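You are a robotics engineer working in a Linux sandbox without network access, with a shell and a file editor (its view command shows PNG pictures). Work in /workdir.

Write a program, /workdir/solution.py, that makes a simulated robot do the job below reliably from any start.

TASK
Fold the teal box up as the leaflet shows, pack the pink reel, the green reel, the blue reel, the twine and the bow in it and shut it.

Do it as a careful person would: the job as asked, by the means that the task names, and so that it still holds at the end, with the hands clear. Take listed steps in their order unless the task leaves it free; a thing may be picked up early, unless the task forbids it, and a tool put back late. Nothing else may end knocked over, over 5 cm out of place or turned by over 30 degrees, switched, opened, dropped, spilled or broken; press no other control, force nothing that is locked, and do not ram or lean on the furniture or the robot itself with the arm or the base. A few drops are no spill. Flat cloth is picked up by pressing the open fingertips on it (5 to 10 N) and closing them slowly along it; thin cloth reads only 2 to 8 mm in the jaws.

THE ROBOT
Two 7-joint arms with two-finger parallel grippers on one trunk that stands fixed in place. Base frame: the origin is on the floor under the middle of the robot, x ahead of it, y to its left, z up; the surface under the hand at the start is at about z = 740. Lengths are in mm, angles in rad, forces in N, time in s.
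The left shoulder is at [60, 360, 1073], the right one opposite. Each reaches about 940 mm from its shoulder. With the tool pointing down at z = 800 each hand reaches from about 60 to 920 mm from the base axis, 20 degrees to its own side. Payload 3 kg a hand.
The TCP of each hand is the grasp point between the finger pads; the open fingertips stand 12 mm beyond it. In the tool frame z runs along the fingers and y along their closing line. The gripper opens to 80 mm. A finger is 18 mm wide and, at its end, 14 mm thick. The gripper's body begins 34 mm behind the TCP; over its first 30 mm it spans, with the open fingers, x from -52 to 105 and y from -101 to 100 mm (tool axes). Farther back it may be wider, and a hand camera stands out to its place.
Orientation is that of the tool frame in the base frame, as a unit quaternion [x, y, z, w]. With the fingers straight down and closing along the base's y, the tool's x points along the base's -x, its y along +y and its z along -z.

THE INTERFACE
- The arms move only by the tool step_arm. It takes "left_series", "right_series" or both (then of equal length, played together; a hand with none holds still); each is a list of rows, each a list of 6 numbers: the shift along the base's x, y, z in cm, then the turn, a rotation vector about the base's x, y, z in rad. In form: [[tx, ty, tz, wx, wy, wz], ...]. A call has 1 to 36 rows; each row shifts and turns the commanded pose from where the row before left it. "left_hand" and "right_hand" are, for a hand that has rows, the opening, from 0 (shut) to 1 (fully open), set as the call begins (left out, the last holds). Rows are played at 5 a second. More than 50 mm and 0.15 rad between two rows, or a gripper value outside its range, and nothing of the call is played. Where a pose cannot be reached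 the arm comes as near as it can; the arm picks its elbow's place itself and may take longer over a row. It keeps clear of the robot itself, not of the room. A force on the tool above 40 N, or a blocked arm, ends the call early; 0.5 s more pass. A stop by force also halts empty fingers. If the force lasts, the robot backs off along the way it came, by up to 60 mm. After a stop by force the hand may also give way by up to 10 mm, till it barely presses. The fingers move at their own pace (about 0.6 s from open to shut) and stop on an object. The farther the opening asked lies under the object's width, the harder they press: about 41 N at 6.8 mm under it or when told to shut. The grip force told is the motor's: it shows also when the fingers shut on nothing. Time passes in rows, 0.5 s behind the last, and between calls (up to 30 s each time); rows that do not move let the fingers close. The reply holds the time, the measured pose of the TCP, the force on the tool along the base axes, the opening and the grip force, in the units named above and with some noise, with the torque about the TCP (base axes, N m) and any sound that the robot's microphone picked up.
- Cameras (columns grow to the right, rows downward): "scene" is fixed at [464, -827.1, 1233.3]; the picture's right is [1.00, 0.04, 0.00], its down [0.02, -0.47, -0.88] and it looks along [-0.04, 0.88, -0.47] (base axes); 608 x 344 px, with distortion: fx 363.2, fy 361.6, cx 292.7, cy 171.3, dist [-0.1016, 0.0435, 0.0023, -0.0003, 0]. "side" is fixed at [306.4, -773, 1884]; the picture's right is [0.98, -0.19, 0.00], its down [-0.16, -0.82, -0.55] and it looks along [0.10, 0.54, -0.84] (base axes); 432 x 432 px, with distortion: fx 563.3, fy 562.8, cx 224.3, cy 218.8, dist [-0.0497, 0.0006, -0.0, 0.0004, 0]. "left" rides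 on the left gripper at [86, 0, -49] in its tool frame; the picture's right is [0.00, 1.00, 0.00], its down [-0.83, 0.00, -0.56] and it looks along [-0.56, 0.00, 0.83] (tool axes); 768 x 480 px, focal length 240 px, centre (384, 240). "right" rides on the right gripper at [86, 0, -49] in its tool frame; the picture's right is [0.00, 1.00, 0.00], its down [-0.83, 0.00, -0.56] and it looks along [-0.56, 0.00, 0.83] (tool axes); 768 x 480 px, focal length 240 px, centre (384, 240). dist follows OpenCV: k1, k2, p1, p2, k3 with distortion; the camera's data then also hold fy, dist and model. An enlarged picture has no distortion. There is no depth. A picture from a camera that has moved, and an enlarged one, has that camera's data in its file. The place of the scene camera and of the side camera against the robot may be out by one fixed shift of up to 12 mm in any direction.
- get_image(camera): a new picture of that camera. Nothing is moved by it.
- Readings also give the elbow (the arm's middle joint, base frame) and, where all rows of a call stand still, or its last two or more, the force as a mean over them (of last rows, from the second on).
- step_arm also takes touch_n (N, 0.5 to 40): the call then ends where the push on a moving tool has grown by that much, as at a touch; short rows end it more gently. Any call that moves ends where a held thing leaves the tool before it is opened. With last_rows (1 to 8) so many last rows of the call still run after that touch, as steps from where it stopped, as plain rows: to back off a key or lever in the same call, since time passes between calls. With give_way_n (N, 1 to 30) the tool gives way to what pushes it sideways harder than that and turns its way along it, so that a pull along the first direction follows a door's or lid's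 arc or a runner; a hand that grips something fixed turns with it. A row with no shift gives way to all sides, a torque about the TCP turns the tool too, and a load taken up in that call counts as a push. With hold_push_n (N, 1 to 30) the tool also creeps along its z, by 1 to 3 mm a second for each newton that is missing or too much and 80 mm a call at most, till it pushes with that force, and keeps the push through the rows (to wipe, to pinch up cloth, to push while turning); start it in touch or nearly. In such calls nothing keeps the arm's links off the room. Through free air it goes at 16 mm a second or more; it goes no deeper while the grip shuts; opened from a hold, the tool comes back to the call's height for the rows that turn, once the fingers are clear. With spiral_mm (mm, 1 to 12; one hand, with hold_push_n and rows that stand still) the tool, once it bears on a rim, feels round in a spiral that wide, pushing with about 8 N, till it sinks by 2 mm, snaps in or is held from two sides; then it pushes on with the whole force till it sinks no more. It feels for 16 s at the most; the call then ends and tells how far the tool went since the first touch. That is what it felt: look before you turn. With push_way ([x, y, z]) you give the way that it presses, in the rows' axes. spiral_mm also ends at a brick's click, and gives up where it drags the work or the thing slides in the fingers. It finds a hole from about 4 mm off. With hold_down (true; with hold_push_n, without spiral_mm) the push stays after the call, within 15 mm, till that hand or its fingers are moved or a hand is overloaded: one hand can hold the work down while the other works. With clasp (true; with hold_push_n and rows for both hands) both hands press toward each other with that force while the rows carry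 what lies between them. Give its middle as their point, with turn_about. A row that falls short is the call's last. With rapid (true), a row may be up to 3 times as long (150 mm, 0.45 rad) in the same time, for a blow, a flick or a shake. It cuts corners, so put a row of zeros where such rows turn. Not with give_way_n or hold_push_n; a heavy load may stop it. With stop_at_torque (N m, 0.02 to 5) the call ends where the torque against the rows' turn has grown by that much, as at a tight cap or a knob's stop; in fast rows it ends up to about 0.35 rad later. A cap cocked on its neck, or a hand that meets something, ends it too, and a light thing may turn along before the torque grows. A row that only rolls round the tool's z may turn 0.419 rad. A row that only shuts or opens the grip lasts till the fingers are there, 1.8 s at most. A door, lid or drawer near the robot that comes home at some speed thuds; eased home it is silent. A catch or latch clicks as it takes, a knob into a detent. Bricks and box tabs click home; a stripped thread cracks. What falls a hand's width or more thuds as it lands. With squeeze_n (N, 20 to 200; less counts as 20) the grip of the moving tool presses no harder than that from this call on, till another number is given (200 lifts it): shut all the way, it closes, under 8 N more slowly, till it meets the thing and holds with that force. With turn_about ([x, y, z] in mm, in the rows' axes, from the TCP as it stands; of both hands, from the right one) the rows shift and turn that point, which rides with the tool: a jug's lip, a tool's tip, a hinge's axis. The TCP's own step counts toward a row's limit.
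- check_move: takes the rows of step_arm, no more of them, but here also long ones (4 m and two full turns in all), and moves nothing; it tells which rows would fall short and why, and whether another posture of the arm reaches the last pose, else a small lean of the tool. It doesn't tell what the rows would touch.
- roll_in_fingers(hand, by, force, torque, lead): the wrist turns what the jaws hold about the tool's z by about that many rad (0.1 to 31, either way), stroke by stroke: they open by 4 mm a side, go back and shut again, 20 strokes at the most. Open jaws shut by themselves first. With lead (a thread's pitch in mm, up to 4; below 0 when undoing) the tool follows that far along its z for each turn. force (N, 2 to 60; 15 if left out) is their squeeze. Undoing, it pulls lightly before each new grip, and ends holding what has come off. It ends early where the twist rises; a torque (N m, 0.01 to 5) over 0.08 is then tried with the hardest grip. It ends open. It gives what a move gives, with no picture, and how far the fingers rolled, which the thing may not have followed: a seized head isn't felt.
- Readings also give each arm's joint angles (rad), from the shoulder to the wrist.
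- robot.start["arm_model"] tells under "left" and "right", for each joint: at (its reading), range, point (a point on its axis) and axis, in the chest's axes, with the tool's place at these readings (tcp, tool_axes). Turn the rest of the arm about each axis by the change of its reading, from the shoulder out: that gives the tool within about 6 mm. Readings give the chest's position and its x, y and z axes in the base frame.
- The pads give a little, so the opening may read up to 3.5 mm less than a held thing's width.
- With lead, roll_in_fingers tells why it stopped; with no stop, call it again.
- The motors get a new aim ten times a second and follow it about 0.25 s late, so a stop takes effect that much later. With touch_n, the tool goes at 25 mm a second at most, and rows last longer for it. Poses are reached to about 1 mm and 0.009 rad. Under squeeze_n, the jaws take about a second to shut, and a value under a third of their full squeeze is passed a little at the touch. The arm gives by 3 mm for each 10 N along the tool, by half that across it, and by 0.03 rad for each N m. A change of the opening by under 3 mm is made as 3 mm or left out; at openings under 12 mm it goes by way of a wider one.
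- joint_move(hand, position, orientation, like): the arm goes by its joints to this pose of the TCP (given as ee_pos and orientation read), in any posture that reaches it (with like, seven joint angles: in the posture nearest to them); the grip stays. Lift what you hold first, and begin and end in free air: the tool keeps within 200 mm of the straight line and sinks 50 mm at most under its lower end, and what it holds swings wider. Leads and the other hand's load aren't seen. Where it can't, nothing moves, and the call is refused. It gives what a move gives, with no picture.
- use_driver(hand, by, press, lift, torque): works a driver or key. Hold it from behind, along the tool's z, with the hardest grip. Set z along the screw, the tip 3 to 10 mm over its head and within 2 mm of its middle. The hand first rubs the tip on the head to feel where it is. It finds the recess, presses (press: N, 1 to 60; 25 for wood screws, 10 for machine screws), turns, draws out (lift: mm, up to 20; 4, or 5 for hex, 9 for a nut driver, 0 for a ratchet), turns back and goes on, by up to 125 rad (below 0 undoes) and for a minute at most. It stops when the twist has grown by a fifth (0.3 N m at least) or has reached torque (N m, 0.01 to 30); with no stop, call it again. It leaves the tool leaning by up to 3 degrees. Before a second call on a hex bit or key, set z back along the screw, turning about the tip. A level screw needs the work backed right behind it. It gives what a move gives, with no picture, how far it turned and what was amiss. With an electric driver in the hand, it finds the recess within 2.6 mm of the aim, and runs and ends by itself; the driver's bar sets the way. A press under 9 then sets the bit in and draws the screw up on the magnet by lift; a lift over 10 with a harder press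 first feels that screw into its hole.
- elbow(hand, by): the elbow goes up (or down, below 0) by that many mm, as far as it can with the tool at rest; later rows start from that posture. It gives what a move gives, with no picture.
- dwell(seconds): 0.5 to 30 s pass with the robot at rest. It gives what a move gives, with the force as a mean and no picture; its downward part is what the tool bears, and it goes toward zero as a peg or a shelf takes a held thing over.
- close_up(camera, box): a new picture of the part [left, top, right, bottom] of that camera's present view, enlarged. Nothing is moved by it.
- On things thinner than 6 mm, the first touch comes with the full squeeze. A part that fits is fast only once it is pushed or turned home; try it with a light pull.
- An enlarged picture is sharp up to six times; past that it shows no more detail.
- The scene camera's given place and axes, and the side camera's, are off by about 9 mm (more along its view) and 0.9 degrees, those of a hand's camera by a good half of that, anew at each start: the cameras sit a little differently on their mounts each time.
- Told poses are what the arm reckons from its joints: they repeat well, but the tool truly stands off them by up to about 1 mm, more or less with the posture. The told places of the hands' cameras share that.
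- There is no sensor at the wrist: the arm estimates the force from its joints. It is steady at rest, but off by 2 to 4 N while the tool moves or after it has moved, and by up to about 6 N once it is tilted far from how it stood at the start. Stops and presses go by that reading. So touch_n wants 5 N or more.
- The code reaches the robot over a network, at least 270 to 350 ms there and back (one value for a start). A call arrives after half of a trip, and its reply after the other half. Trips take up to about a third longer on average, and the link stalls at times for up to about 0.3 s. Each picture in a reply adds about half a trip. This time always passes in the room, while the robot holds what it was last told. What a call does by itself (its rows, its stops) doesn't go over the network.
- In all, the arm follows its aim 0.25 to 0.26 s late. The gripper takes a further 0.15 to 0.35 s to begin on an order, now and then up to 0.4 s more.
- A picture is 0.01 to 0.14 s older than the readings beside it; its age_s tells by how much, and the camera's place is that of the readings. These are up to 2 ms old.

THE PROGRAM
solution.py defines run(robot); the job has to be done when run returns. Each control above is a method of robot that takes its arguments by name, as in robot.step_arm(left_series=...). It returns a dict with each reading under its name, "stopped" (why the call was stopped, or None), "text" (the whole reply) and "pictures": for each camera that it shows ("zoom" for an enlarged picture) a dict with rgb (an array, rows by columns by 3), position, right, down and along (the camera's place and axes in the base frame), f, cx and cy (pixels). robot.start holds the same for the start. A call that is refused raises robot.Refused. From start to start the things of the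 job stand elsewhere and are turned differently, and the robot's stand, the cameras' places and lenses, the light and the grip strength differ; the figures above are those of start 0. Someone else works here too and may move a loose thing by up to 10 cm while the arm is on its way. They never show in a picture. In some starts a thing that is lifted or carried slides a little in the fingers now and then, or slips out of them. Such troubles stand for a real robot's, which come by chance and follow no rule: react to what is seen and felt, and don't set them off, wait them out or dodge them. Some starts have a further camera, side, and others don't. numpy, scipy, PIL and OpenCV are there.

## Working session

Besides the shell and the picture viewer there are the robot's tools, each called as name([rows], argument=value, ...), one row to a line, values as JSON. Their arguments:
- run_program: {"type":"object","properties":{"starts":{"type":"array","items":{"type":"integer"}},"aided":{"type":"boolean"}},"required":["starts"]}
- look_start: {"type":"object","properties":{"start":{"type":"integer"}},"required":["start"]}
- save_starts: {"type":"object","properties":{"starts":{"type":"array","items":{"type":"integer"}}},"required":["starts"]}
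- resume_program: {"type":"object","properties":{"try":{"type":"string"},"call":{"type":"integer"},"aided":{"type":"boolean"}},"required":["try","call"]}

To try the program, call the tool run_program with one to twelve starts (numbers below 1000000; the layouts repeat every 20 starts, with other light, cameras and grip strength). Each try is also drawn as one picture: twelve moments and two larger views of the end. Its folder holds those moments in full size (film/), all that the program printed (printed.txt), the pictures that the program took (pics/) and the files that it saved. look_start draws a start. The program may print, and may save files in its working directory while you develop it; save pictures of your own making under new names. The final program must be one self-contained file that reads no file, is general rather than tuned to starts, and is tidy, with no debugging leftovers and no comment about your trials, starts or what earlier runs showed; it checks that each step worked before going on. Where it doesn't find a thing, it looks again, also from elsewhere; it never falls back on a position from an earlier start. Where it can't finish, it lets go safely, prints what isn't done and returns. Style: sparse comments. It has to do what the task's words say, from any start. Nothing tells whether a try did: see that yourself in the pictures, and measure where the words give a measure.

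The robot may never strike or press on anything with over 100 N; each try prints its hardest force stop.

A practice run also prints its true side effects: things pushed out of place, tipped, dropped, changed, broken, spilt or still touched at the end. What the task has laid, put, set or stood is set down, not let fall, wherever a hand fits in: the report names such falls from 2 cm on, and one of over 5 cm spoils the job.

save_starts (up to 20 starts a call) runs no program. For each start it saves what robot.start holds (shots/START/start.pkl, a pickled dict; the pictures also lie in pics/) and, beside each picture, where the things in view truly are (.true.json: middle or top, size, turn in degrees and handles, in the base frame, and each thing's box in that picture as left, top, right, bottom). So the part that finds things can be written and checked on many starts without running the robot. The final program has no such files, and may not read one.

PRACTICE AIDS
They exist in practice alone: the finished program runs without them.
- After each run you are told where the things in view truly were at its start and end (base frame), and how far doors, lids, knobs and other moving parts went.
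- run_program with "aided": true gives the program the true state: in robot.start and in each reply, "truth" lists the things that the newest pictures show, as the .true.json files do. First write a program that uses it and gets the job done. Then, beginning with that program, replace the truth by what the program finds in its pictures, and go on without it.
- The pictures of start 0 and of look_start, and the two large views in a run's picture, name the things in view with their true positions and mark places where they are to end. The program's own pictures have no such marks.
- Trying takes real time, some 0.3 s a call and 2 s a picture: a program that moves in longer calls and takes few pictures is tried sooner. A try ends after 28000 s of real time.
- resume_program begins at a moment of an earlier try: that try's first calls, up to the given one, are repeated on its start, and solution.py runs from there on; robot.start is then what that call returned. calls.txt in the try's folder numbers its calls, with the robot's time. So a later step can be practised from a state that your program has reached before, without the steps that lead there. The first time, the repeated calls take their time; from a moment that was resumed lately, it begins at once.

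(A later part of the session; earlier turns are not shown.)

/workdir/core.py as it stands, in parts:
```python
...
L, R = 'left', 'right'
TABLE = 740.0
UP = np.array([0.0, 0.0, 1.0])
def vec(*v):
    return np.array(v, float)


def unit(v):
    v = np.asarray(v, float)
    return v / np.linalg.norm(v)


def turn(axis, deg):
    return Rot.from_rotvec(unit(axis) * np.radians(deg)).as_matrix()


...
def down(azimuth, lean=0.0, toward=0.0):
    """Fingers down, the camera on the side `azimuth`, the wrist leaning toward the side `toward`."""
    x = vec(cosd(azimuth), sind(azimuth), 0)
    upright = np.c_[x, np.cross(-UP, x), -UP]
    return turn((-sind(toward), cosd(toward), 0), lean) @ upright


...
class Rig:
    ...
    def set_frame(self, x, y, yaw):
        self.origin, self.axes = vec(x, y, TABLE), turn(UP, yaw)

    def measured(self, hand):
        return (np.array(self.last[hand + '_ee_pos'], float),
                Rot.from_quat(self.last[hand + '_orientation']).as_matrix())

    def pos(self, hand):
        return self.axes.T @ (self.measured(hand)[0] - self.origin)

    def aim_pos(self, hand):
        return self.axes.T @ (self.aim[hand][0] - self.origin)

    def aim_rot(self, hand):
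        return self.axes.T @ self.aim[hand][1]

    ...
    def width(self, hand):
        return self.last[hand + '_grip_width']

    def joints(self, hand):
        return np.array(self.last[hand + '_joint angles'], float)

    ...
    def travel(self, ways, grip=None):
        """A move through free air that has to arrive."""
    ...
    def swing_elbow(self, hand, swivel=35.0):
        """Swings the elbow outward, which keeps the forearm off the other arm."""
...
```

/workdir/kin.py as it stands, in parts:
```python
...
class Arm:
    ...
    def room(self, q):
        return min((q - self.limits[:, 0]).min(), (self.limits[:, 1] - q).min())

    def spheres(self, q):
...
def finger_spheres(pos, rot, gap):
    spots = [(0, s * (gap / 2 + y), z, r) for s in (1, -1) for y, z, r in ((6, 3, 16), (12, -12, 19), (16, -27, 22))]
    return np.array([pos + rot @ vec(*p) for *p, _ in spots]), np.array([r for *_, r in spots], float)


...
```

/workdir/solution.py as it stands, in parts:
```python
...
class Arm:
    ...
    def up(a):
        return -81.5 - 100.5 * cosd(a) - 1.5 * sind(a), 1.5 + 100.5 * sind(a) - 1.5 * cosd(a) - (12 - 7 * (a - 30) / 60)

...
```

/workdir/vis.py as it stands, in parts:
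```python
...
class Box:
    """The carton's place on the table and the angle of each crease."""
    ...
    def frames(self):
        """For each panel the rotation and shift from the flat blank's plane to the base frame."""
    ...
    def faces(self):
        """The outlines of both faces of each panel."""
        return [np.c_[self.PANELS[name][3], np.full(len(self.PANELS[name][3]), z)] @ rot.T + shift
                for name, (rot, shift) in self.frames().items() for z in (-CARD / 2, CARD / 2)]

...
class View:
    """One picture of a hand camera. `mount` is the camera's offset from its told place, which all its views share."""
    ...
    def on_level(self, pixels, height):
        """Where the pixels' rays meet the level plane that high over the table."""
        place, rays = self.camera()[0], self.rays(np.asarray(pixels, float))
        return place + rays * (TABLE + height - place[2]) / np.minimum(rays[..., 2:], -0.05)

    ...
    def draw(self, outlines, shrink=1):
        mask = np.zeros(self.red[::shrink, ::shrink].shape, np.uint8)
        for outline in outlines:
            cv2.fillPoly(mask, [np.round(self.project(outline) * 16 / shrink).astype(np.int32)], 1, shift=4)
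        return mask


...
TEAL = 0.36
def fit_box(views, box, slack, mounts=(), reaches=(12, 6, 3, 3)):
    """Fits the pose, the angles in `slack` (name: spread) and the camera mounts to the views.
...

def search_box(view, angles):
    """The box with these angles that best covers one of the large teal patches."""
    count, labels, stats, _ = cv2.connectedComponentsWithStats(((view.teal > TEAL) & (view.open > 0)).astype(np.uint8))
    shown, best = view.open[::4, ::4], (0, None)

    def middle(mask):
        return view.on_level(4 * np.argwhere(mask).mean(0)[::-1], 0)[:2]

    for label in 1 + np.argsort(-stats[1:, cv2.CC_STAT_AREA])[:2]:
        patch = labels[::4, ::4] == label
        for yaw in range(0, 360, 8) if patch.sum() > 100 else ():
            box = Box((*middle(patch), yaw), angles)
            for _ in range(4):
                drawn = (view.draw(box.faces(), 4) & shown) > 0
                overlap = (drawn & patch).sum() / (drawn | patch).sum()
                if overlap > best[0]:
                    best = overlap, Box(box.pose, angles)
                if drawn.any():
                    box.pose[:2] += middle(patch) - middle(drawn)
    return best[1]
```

```bash
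cd /workdir && python3 - <<'E'
s=open('vis.py').read()
i=s.index('def search_box')
s=s[:i]+'''def search_box(view, angles):
    """Boxes with these angles that cover one of the large teal patches, the best of each quarter turn."""
    _, labels, stats, _ = cv2.connectedComponentsWithStats(((view.teal > TEAL) & (view.open > 0)).astype(np.uint8))
    shown, best = view.open[::4, ::4], {}

    def middle(mask):
        return view.on_level(4 * np.argwhere(mask).mean(0)[::-1], 0)[:2]

    for label in 1 + np.argsort(-stats[1:, cv2.CC_STAT_AREA])[:2]:
        patch = labels[::4, ::4] == label
        for yaw in range(0, 360, 6) if patch.sum() > 100 else ():
            box, quarter = Box((*middle(patch), yaw), angles), (yaw + 45) % 360 // 90
            for _ in range(4):
                drawn = (view.draw(box.faces(), 4) & shown) > 0
                overlap = (drawn & patch).sum() / (drawn | patch).sum()
                if overlap > best.get(quarter, (0.4,))[0]:
                    best[quarter] = overlap, Box(box.pose, angles)
                if drawn.any():
                    box.pose[:2] += middle(patch) - middle(drawn)
    return [box for _, box in best.values()]
'''
open('vis.py','w').write(s)
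E
cat > job.py <<'E'


class Job(Rig):
    """The rig with what it has seen of the room."""

    def __init__(self, robot):
        super().__init__(robot)
        self.mounts = {h: np.zeros(6) for h in (L, R)}
        self.box = Box()

    def view(self, hand):
        picture = self.robot.get_image(camera=hand)['pictures'][hand]
        other = R if hand == L else L
        parts = [finger_spheres(*self.measured(h), self.width(h)) for h in (L, R)]
        parts.append(self.arms[other].spheres(self.joints(other)))
        return View(picture, self.mounts[hand], [np.concatenate(column) for column in zip(*parts)])

    def look_over(self):
        """Both cameras' views of the whole work place, from high up."""
        self.set_frame(0, 0, 180)
        self.travel({h: [(vec(*self.pos(h)[:2], HIGH), None), (vec(-370, -200 * SIDE[h], HIGH), down(0))] for h in (L, R)},
                    {L: 80, R: 80})
        return [self.view(h) for h in (L, R)]

    def find_box(self, views):
        fits = [fit_box(views, box, {}, reaches=(14, 10, 6, 4)) for view in views for box in search_box(view, self.box.angles)]
        self.box, share = max(fits, key=lambda fit: fit[1], default=(self.box, 0))
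        return share

    def calibrate(self):
        """Looks at the flat blank from three sides with each camera, which tells how the cameras sit."""
        views = self.look_over()
        self.find_box(views)
        middle = -(self.box.frames()['back'][0] @ vec(0, 70, 0))[:2] - self.box.pose[:2]
        self.travel({h: [(vec(-400, -380 * SIDE[h], HIGH), down(-90 * SIDE[h]))] for h in (L, R)})
        for hand in (L, R):
            s = SIDE[hand]
            self.swing_elbow(hand)
            home = self.aim_pos(hand), self.aim_rot(hand)
            for azimuth, shift, height in ((180, (-50, -30 * s), 310), (90, (20, -130 * s), 190)):
                spot = self.within_reach(hand, vec(*(middle + shift), height), 700)
                self.travel({hand: [(vec(*spot[:2], 310), down(-s * azimuth)), (spot, None)]})
                views.append(self.view(hand))
            self.travel({hand: [(vec(*spot[:2], 310), None), home]})
        self.box, share = fit_box(views, self.box, {}, list(self.mounts.values()), (14, 10, 6, 3, 3))
        return share

    def within_reach(self, hand, p, radius):
        shoulder = self.axes.T @ (vec(60, 360 * SIDE[hand], 0) - self.origin) * (1, 1, 0) + p[2] * UP
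        return shoulder + unit(p - shoulder) * np.clip(np.linalg.norm(p - shoulder), 360, radius)


HIGH = 350.0
E
sed -i "s/^TABLE = 740.0/SIDE = {L: 1, R: -1}\nTABLE = 740.0/" core.py
cat > dev.py <<'E'


# ---- development helpers
import traceback, pickle
class Dev(Job):
    n=0
    def view(s,hand):
        r=s.robot.get_image(camera=hand); picture=r['pictures'][hand]
        other = R if hand == L else L
        parts = [finger_spheres(*s.measured(h), s.width(h)) for h in (L, R)]+[s.arms[other].spheres(s.joints(other))]
        sph=[np.concatenate(column) for column in zip(*parts)]
        pickle.dump((hand,{k:v for k,v in picture.items() if k!='rgb'},cv2.imencode('.png',picture['rgb'])[1],sph,r.get('truth')),open(f'v{s.n:03d}.pkl','wb')); s.n+=1
        return View(picture,s.mounts[hand],sph)
    def swung(s,h,a,b): pass
def run(robot):
    try: main(Dev(robot))
    except Trouble as e: print('TROUBLE',e,traceback.format_exc().split('\n')[-8:-3:2])
E
cat > e.py <<'E'
def main(g):
    q=g.calibrate(); print(g.box.pose.round(1),round(q,2),[m.round(2).tolist() for m in g.mounts.values()],round(g.least))
E
cat > mk.sh <<'E'
#!/bin/bash
cat core.py kin.py vis.py job.py dev.py e.py > solution.py; python3 -c "import ast;ast.parse(open('solution.py').read())"
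E
./mk.sh
```

```text
(no output)
```

run_program(starts=[21,26,39])

```text
start 21: the program ran to its end; ended at 38 s after 16 calls; force stops 0; side effects: none; picture: runs/060_start21/film.png
truly, at the start (base frame, mm): teal box middle [550.0, -258.0, 741.0], turned -174.0 degrees; pink reel middle [739.0, -34.0, 757.0], turned -8.0 degrees; teal box inside top [550.0, -260.0, 743.0], turned -174.0 degrees; green reel middle [666.0, 19.0, 757.0], turned -8.0 degrees; blue reel middle [751.0, 50.0, 757.0], turned -8.0 degrees; twine middle [677.0, 102.0, 757.0], turned -8.0 degrees; bow middle [762.0, 133.0, 757.0], turned -8.0 degrees; teal box right side middle [440.0, -270.0, 741.0], turned to 0.0 degrees (shut 90.0, open 0.0); yellow t-shirt middle [652.0, 409.0, 770.0], its own corners (two of the hem, then the upper outer ends) [[621.0, 396.0, 751.0], [646.0, 392.0, 741.0], [711.0, 324.0, 741.0], [628.0, 509.0, 742.0]], the middle of its top edge [697.0, 426.0, 742.0], 22% lying open; teal box right back ear middle [451.0, -374.0, 741.0], turned to 0.0 degrees (shut 90.0, open 0.0); teal box right front ear middle [429.0, -163.0, 741.0], turned to -0.0 degrees (shut 90.0, open 0.0); teal box back wall middle [561.0, -363.0, 741.0], turned to -0.0 degrees (shut 90.0, open 0.0); teal box front wall middle [539.0, -153.0, 741.0], turned to -0.0 degrees (shut 90.0, open 0.0); gift wrap work board middle [711.0, 55.0, 744.0], turned -8.0 degrees; teal box wall top middle [536.0, -127.0, 741.0], turned to -0.0 degrees (shut 90.0, open 0.0); teal box inner wall middle [533.0, -100.0, 741.0], turned to 0.0 degrees (shut 90.0, open 0.0)
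truly, at the end (base frame, mm): teal box middle [550.0, -258.0, 741.0], turned -174.0 degrees; pink reel middle [739.0, -34.0, 757.0], turned -8.0 degrees; teal box inside top [550.0, -260.0, 743.0], turned -174.0 degrees; green reel middle [666.0, 19.0, 757.0], turned -8.0 degrees; blue reel middle [751.0, 50.0, 757.0], turned -8.0 degrees; twine middle [677.0, 102.0, 757.0], turned -8.0 degrees; bow middle [762.0, 133.0, 757.0], turned -8.0 degrees; teal box right back ear middle [451.0, -374.0, 741.0], turned to 0.0 degrees (shut 90.0, open 0.0); teal box right side middle [440.0, -270.0, 741.0], turned to 0.0 degrees (shut 90.0, open 0.0); teal box right lid wing middle [472.0, -476.0, 741.0], turned to 0.0 degrees (shut 90.0, open 0.0); teal box back wall middle [561.0, -363.0, 741.0], turned to -0.0 degrees (shut 90.0, open 0.0); teal box lid middle [571.0, -462.0, 741.0], turned to 0.0 degrees (shut 90.0, open 0.0); yellow t-shirt middle [652.0, 409.0, 770.0], its own corners (two of the hem, then the upper outer ends) [[621.0, 396.0, 751.0], [646.0, 392.0, 741.0], [711.0, 324.0, 741.0], [628.0, 509.0, 742.0]], the middle of its top edge [697.0, 426.0, 742.0], 22% lying open; teal box right front ear middle [429.0, -163.0, 741.0], turned to -0.0 degrees (shut 90.0, open 0.0); teal box lid flap middle [581.0, -557.0, 741.0], turned to 0.0 degrees (shut 90.0, open 0.0); teal box front wall middle [539.0, -153.0, 741.0], turned to -0.0 degrees (shut 90.0, open 0.0)
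truly, parts that move: teal box right side turns from 90 (shut) to 0 (open) degrees: 0 at the start, 0 to 0 on the way, 0 at the end; teal box right back ear turns from 90 (shut) to 0 (open) degrees: 0 at the start, 0 to 0 on the way, 0 at the end; teal box right front ear turns from 90 (shut) to 0 (open) degrees: -0 at the start, -0 to -0 on the way, -0 at the end; teal box back wall turns from 90 (shut) to 0 (open) degrees: -0 at the start, -0 to -0 on the way, -0 at the end; teal box front wall turns from 90 (shut) to 0 (open) degrees: -0 at the start, -0 to -0 on the way, -0 at the end; teal box wall top turns from 90 (shut) to 0 (open) degrees: -0 at the start, -0 to -0 on the way, -0 at the end; teal box inner wall turns from 90 (shut) to 0 (open) degrees: 0 at the start, 0 to 0 on the way, 0 at the end; teal box left front ear turns from 90 (shut) to 0 (open) degrees: -0 at the start, -0 to -0 on the way, -0 at the end
[ 550.3 -259.7  185.7] 0.98 [[0.45, 2.82, 8.87, 0.71, -0.35, 0.27], [5.15, 6.28, -12.71, 0.03, 0.23, 0.13]] 65

start 26: the program ran to its end; ended at 36 s after 16 calls; force stops 0; side effects: none; picture: runs/060_start26/film.png
truly, at the start (base frame, mm): teal box middle [565.0, -247.0, 741.0], turned 141.0 degrees; pink reel middle [465.0, 201.0, 757.0], turned -144.0 degrees; teal box inside top [564.0, -249.0, 743.0], turned 141.0 degrees; green reel middle [554.0, 215.0, 757.0], turned -144.0 degrees; blue reel middle [515.0, 134.0, 757.0], turned -144.0 degrees; twine middle [604.0, 147.0, 757.0], turned -144.0 degrees; bow middle [564.0, 66.0, 757.0], turned -144.0 degrees; teal box right side middle [480.0, -178.0, 741.0], turned to 0.0 degrees (shut 90.0, open 0.0); teal box right back ear middle [414.0, -259.0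, 741.0], turned to 0.0 degrees (shut 90.0, open 0.0); teal box back wall middle [499.0, -329.0, 741.0], turned to -0.0 degrees (shut 90.0, open 0.0); teal box right front ear middle [548.0, -95.0, 741.0], turned to -0.0 degrees (shut 90.0, open 0.0); gift wrap work board middle [547.0, 157.0, 744.0], turned -144.0 degrees; teal box front wall middle [632.0, -166.0, 741.0], turned to -0.0 degrees (shut 90.0, open 0.0); teal box wall top middle [649.0, -145.0, 741.0], turned to -0.0 degrees (shut 90.0, open 0.0); teal box right lid wing middle [356.0, -346.0, 741.0], turned to 0.0 degrees (shut 90.0, open 0.0); teal box inner wall middle [665.0, -124.0, 741.0], turned to 0.0 degrees (shut 90.0, open 0.0)
truly, at the end (base frame, mm): teal box middle [565.0, -247.0, 741.0], turned 141.0 degrees; pink reel middle [465.0, 201.0, 757.0], turned -144.0 degrees; teal box inside top [564.0, -249.0, 743.0], turned 141.0 degrees; green reel middle [554.0, 215.0, 757.0], turned -144.0 degrees; blue reel middle [515.0, 134.0, 757.0], turned -144.0 degrees; twine middle [604.0, 147.0, 757.0], turned -144.0 degrees; bow middle [564.0, 66.0, 757.0], turned -144.0 degrees; teal box lid middle [436.0, -407.0, 741.0], turned to -0.0 degrees (shut 90.0, open 0.0); teal box right lid wing middle [356.0, -346.0, 741.0], turned to 0.0 degrees (shut 90.0, open 0.0); teal box lid flap middle [376.0, -481.0, 741.0], turned to 0.0 degrees (shut 90.0, open 0.0); teal box back wall middle [499.0, -329.0, 741.0], turned to -0.0 degrees (shut 90.0, open 0.0); teal box right back ear middle [414.0, -259.0, 741.0], turned to 0.0 degrees (shut 90.0, open 0.0); teal box left lid wing middle [512.0, -472.0, 741.0], turned to 0.0 degrees (shut 90.0, open 0.0); teal box left back ear middle [585.0, -398.0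, 741.0], turned to 0.0 degrees (shut 90.0, open 0.0); yellow t-shirt middle [601.0, 509.0, 770.0], its own corners (two of the hem, then the upper outer ends) [[571.0, 497.0, 751.0], [596.0, 492.0, 741.0], [661.0, 424.0, 741.0], [578.0, 610.0, 742.0]], the middle of its top edge [647.0, 527.0, 742.0], 22% lying open; teal box right side middle [480.0, -178.0, 741.0], turned to 0.0 degrees (shut 90.0, open 0.0)
truly, parts that move: teal box right side turns from 90 (shut) to 0 (open) degrees: 0 at the start, 0 to 0 on the way, 0 at the end; teal box right back ear turns from 90 (shut) to 0 (open) degrees: 0 at the start, 0 to 0 on the way, 0 at the end; teal box back wall turns from 90 (shut) to 0 (open) degrees: -0 at the start, -0 to -0 on the way, -0 at the end; teal box right front ear turns from 90 (shut) to 0 (open) degrees: -0 at the start, -0 to -0 on the way, -0 at the end; teal box front wall turns from 90 (shut) to 0 (open) degrees: -0 at the start, -0 to -0 on the way, -0 at the end; teal box wall top turns from 90 (shut) to 0 (open) degrees: -0 at the start, -0 to -0 on the way, -0 at the end; teal box right lid wing turns from 90 (shut) to 0 (open) degrees: 0 at the start, 0 to 0 on the way, 0 at the end; teal box inner wall turns from 90 (shut) to 0 (open) degrees: 0 at the start, 0 to 0 on the way, 0 at the end
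[ 563.4 -248.1  141. ] 0.97 [[3.37, -1.23, 4.42, -0.74, 0.18, 0.14], [0.22, -1.17, -2.65, -0.13, 0.1, 0.29]] 63

start 39: the program ran to its end; ended at 10 s after 5 calls; force stops 0; side effects: none; picture: runs/060_start39/film.png
truly, at the start (base frame, mm): teal box middle [437.0, -295.0, 741.0], turned 166.0 degrees; pink reel middle [330.0, 28.0, 757.0], turned -109.0 degrees; teal box inside top [436.0, -297.0, 743.0], turned 166.0 degrees; green reel middle [395.0, 90.0, 757.0], turned -109.0 degrees; blue reel middle [409.0, 1.0, 757.0], turned -109.0 degrees; twine middle [475.0, 64.0, 757.0], turned -109.0 degrees; bow middle [489.0, -26.0, 757.0], turned -109.0 degrees; box leaflet middle [743.0, -363.0, 873.0], turned -99.0 degrees; teal box left side middle [544.0, -321.0, 741.0], turned to 0.0 degrees (shut 90.0, open 0.0); teal box left front ear middle [569.0, -217.0, 741.0], turned to -0.0 degrees (shut 90.0, open 0.0); teal box front wall middle [462.0, -193.0, 741.0], turned to -0.0 degrees (shut 90.0, open 0.0); teal box left back ear middle [519.0, -423.0, 741.0], turned to 0.0 degrees (shut 90.0, open 0.0); teal box wall top middle [468.0, -167.0, 741.0], turned to -0.0 degrees (shut 90.0, open 0.0); teal box inner wall middle [474.0, -141.0, 741.0], turned to 0.0 degrees (shut 90.0, open 0.0); teal box back wall middle [412.0, -398.0, 741.0], turned to -0.0 degrees (shut 90.0, open 0.0); teal box right side middle [330.0, -269.0, 741.0], turned to 0.0 degrees (shut 90.0, open 0.0)
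truly, at the end (base frame, mm): teal box middle [437.0, -295.0, 741.0], turned 166.0 degrees; pink reel middle [330.0, 28.0, 757.0], turned -109.0 degrees; teal box inside top [436.0, -297.0, 743.0], turned 166.0 degrees; green reel middle [395.0, 90.0, 757.0], turned -109.0 degrees; blue reel middle [409.0, 1.0, 757.0], turned -109.0 degrees; twine middle [475.0, 64.0, 757.0], turned -109.0 degrees; bow middle [489.0, -26.0, 757.0], turned -109.0 degrees; yellow t-shirt middle [501.0, 409.0, 770.0], its own corners (two of the hem, then the upper outer ends) [[471.0, 397.0, 751.0], [496.0, 392.0, 741.0], [561.0, 324.0, 741.0], [478.0, 510.0, 742.0]], the middle of its top edge [547.0, 427.0, 742.0], 22% lying open; teal box back wall middle [412.0, -398.0, 741.0], turned to -0.0 degrees (shut 90.0, open 0.0); teal box right back ear middle [305.0, -371.0, 741.0], turned to 0.0 degrees (shut 90.0, open 0.0); teal box lid middle [388.0, -495.0, 741.0], turned to 0.0 degrees (shut 90.0, open 0.0); teal box left back ear middle [519.0, -423.0, 741.0], turned to 0.0 degrees (shut 90.0, open 0.0); teal box right side middle [330.0, -269.0, 741.0], turned to 0.0 degrees (shut 90.0, open 0.0); teal box right lid wing middle [290.0, -474.0, 741.0], turned to 0.0 degrees (shut 90.0, open 0.0); teal box left side middle [544.0, -321.0, 741.0], turned to 0.0 degrees (shut 90.0, open 0.0); teal box left lid wing middle [484.0, -521.0, 741.0], turned to 0.0 degrees (shut 90.0, open 0.0)
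truly, parts that move: teal box left side turns from 90 (shut) to 0 (open) degrees: 0 at the start, 0 to 0 on the way, 0 at the end; teal box left front ear turns from 90 (shut) to 0 (open) degrees: -0 at the start, -0 to -0 on the way, -0 at the end; teal box front wall turns from 90 (shut) to 0 (open) degrees: -0 at the start, -0 to -0 on the way, -0 at the end; teal box left back ear turns from 90 (shut) to 0 (open) degrees: 0 at the start, 0 to 0 on the way, 0 at the end; teal box wall top turns from 90 (shut) to 0 (open) degrees: -0 at the start, -0 to -0 on the way, -0 at the end; teal box inner wall turns from 90 (shut) to 0 (open) degrees: 0 at the start, 0 to 0 on the way, 0 at the end; teal box back wall turns from 90 (shut) to 0 (open) degrees: -0 at the start, -0 to -0 on the way, -0 at the end; teal box right side turns from 90 (shut) to 0 (open) degrees: 0 at the start, 0 to 0 on the way, 0 at the end
TROUBLE the arms would run into each other ['    self.travel({hand: [(vec(*spot[:2], 310), down(-s * azimuth)), (spot, None)]})', '  File "solution.py", line 149, in travel', '  File "solution.py", line 114, in move']
```

```bash
cd /workdir && ls && wc -l *.py && cat mk.sh && cat core.py
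```

```text
clr.py
core.py
dev.py
e.py
job.py
kin.py
mk.sh
mont.py
old
pics
rect.py
runs
shots
solution.py
start0
steps.py
t1.py
top.py
vis.py
   19 clr.py
  209 core.py
   17 dev.py
    2 e.py
   53 job.py
   97 kin.py
   23 mont.py
   12 rect.py
  592 solution.py
  278 steps.py
   13 t1.py
   24 top.py
  214 vis.py
 1553 total
#!/bin/bash
cat core.py kin.py vis.py job.py dev.py e.py > solution.py; python3 -c "import ast;ast.parse(open('solution.py').read())"
import numpy as np
import cv2
from scipy.spatial.transform import Rotation as Rot

L, R = 'left', 'right'
SIDE = {L: 1, R: -1}
TABLE = 740.0
UP = np.array([0.0, 0.0, 1.0])


def vec(*v):
    return np.array(v, float)


def unit(v):
    v = np.asarray(v, float)
    return v / np.linalg.norm(v)


def turn(axis, deg):
    return Rot.from_rotvec(unit(axis) * np.radians(deg)).as_matrix()


def sind(a):
    return np.sin(np.radians(a))


def cosd(a):
    return np.cos(np.radians(a))


def down(azimuth, lean=0.0, toward=0.0):
    """Fingers down, the camera on the side `azimuth`, the wrist leaning toward the side `toward`."""
    x = vec(cosd(azimuth), sind(azimuth), 0)
    upright = np.c_[x, np.cross(-UP, x), -UP]
    return turn((-sind(toward), cosd(toward), 0), lean) @ upright


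class Trouble(Exception):
    pass


class Rig:
    """Both arms, commanded in a work frame that lies on the table."""

    def __init__(self, robot):
        self.robot = robot
        self.last = robot.start
        self.origin, self.axes = vec(0, 0, TABLE), np.eye(3)
        self.aim = {h: self.measured(h) for h in (L, R)}
        self.arms = {h: Arm(robot.start, h) for h in (L, R)}

    def set_frame(self, x, y, yaw):
        self.origin, self.axes = vec(x, y, TABLE), turn(UP, yaw)

    def measured(self, hand):
        return (np.array(self.last[hand + '_ee_pos'], float),
                Rot.from_quat(self.last[hand + '_orientation']).as_matrix())

    def pos(self, hand):
        return self.axes.T @ (self.measured(hand)[0] - self.origin)

    def aim_pos(self, hand):
        return self.axes.T @ (self.aim[hand][0] - self.origin)

    def aim_rot(self, hand):
        return self.axes.T @ self.aim[hand][1]

    def force(self, hand):
        return self.axes.T @ np.array(self.last[hand + '_force'], float)

    def width(self, hand):
        return self.last[hand + '_grip_width']

    def joints(self, hand):
        return np.array(self.last[hand + '_joint angles'], float)

    def outward(self, hand):
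        """The level direction from the arm's shoulder to its hand."""
        shoulder = vec(60, 360 if hand == L else -360, 0)
        return self.axes.T @ unit((self.measured(hand)[0] - shoulder) * (1, 1, 0))

    def rows(self, hand, way):
        """Poses, one a row, through way points (position, rotation or None, mm a row)."""
        p0, r0 = self.aim[hand]
        poses = []
        for point in way:
            p, r, step = (*point, 40.0)[:3]
            p1 = self.origin + self.axes @ np.asarray(p, float)
            r1 = r0 if r is None else self.axes @ r
            rv = Rot.from_matrix(r1 @ r0.T).as_rotvec()
            n = int(max(1, np.ceil(np.linalg.norm(p1 - p0) / step), np.ceil(np.linalg.norm(rv) / 0.13)))
            poses += [(p0 + (p1 - p0) * k / n, Rot.from_rotvec(rv * k / n).as_matrix() @ r0)
                      for k in range(1, n + 1)]
            p0, r0 = p1, r1
        return poses

    def clearance(self, plan):
        """The least gap between the two arms along the poses {hand: poses}."""
        paths = {h: [self.joints(h)] + self.arms[h].follow(self.joints(h), plan.get(h, [])) for h in (L, R)}
        bodies = {h: [self.arms[h].spheres(q) for q in paths[h]] for h in (L, R)}
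        count = max(map(len, bodies.values()))
        gaps = [gap_between(*[b[min(i, len(b) - 1)] for b in bodies.values()]) for i in range(count)]
        return gaps[0], min(gaps)

    def move(self, ways, grip=None, rest=0, **options):
        """Plays the ways {hand: way points}; gives why the move was stopped, or None."""
        plan = {h: self.rows(h, way) for h, way in ways.items()}
        n = max(len(p) for p in plan.values()) + rest
        plan = {h: p + p[-1:] * (n - len(p)) for h, p in plan.items()}
        now, least = self.clearance(plan)
        self.least = min(getattr(self, 'least', 999), least)
        if least < min(now - 2, 0):
            raise Trouble('the arms would run into each other')
        for i in range(0, n, 36):
            args = dict(options)
            for h, poses in plan.items():
                series = []
                for p, r in poses[i:i + 36]:
                    p0, r0 = self.aim[h]
                    series.append(np.r_[(p - p0) / 10, Rot.from_matrix(r @ r0.T).as_rotvec()].tolist())
                    self.aim[h] = (p, r)
                args[h + '_series'] = series
                if grip and h in grip:
                    args[h + '_hand'] = float(np.clip(grip[h] / 80, 0, 1))
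            self.last = self.robot.step_arm(**args)
            why = self.last['stopped'] or ('out of reach' if 'out of reach' in self.last['text'] else None)
            self.log(plan, why)
            if why:
                for h in plan:
                    self.aim[h] = self.measured(h)
                if 'passed its limit' in why:
                    raise Trouble('a hand met more force than it should')
                return why
        return None

    def log(self, hands, why):
        pass

    def go(self, hand, *way, grip=None, **options):
        return self.move({hand: way}, None if grip is None else {hand: grip}, **options)

    def sync(self, hand):
        self.aim[hand] = self.measured(hand)

    def travel(self, ways, grip=None):
        """A move through free air that has to arrive."""
        for _ in range(2):
            why = self.move(ways, grip, rest=1)
            late = [h for h in ways if np.linalg.norm(self.measured(h)[0] - self.aim[h][0]) > 2.5]
            if not why and not late:
                return
            if why and 'force' in why:
                break
            for h in late:
                self.sync(h)
            ways = {h: way[-1:] for h, way in ways.items()}
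        raise Trouble('an arm did not get where it was sent')

    def swing_elbow(self, hand, swivel=35.0):
        """Swings the elbow outward, which keeps the forearm off the other arm."""
        arm = self.arms[hand]
        for _ in range(4):
            q = self.joints(hand)
            now = arm.swivel(q)
            like = arm.swing(q, now + np.clip(swivel - now, -20, 20))
            if abs(swivel - now) < 7 or abs(arm.swivel(like) - now) < 4:
                return
            pos, rot = self.measured(hand)
            try:
                self.last = self.robot.joint_move(hand=hand, position=pos.tolist(), like=like.tolist(),
                                                  orientation=Rot.from_matrix(rot).as_quat().tolist())
            except self.robot.Refused:
                return
            self.sync(hand)
            self.swung(hand, now, arm.swivel(like))

    def come_down(self, hand, p, rot, grip, height=130.0):
        """Goes over the place at a safe height, pauses there and sinks to it."""
        above = vec(p[0], p[1], max(height, p[2] + 30))
        self.swing_elbow(hand)
        self.travel({hand: [(above, rot)]}, {hand: grip})
        self.swing_elbow(hand)
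        self.travel({hand: [(above, rot), (p + 30 * UP, rot, 25), (p + 6 * UP, rot, 12), (p, rot, 3)]})

    def rise(self, *hands, to=130.0, grip=None):
        """Takes the hands straight up, out of any contact."""
        ways = {}
        for h in hands:
            p = self.aim_pos(h)
            ways[h] = [(p + 24 * UP, None, 8), (vec(p[0], p[1], max(to, p[2] + 40)), None)]
        self.move(ways, grip, rest=2)
        for h in hands:
            self.sync(h)

    def touch(self, hand, way, reach, step=0.7, force=6.0):
        """Feels along `way`; gives the TCP's place at the touch, or None."""
        why = self.go(hand, (self.aim_pos(hand) + unit(way) * reach, None, step), touch_n=force)
        return self.pos(hand) if why and 'force' in why else None

    def press(self, hand, bias=(0, 0), reach=14.0, force=24.0):
        """Comes down on the work and keeps pressing it to the table."""
        p = self.touch(hand, -UP, reach, step=1.0)
        if p is None:
            raise Trouble('nothing was felt under the holding hand')
        shift = vec(*bias, 0) - 0.1 * force * self.outward(hand)
        self.go(hand, (p + shift, None, np.linalg.norm(shift) / 9.5), rest=2,
                hold_push_n=force, hold_down=True, push_way=[0, 0, -1])
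        return p
```

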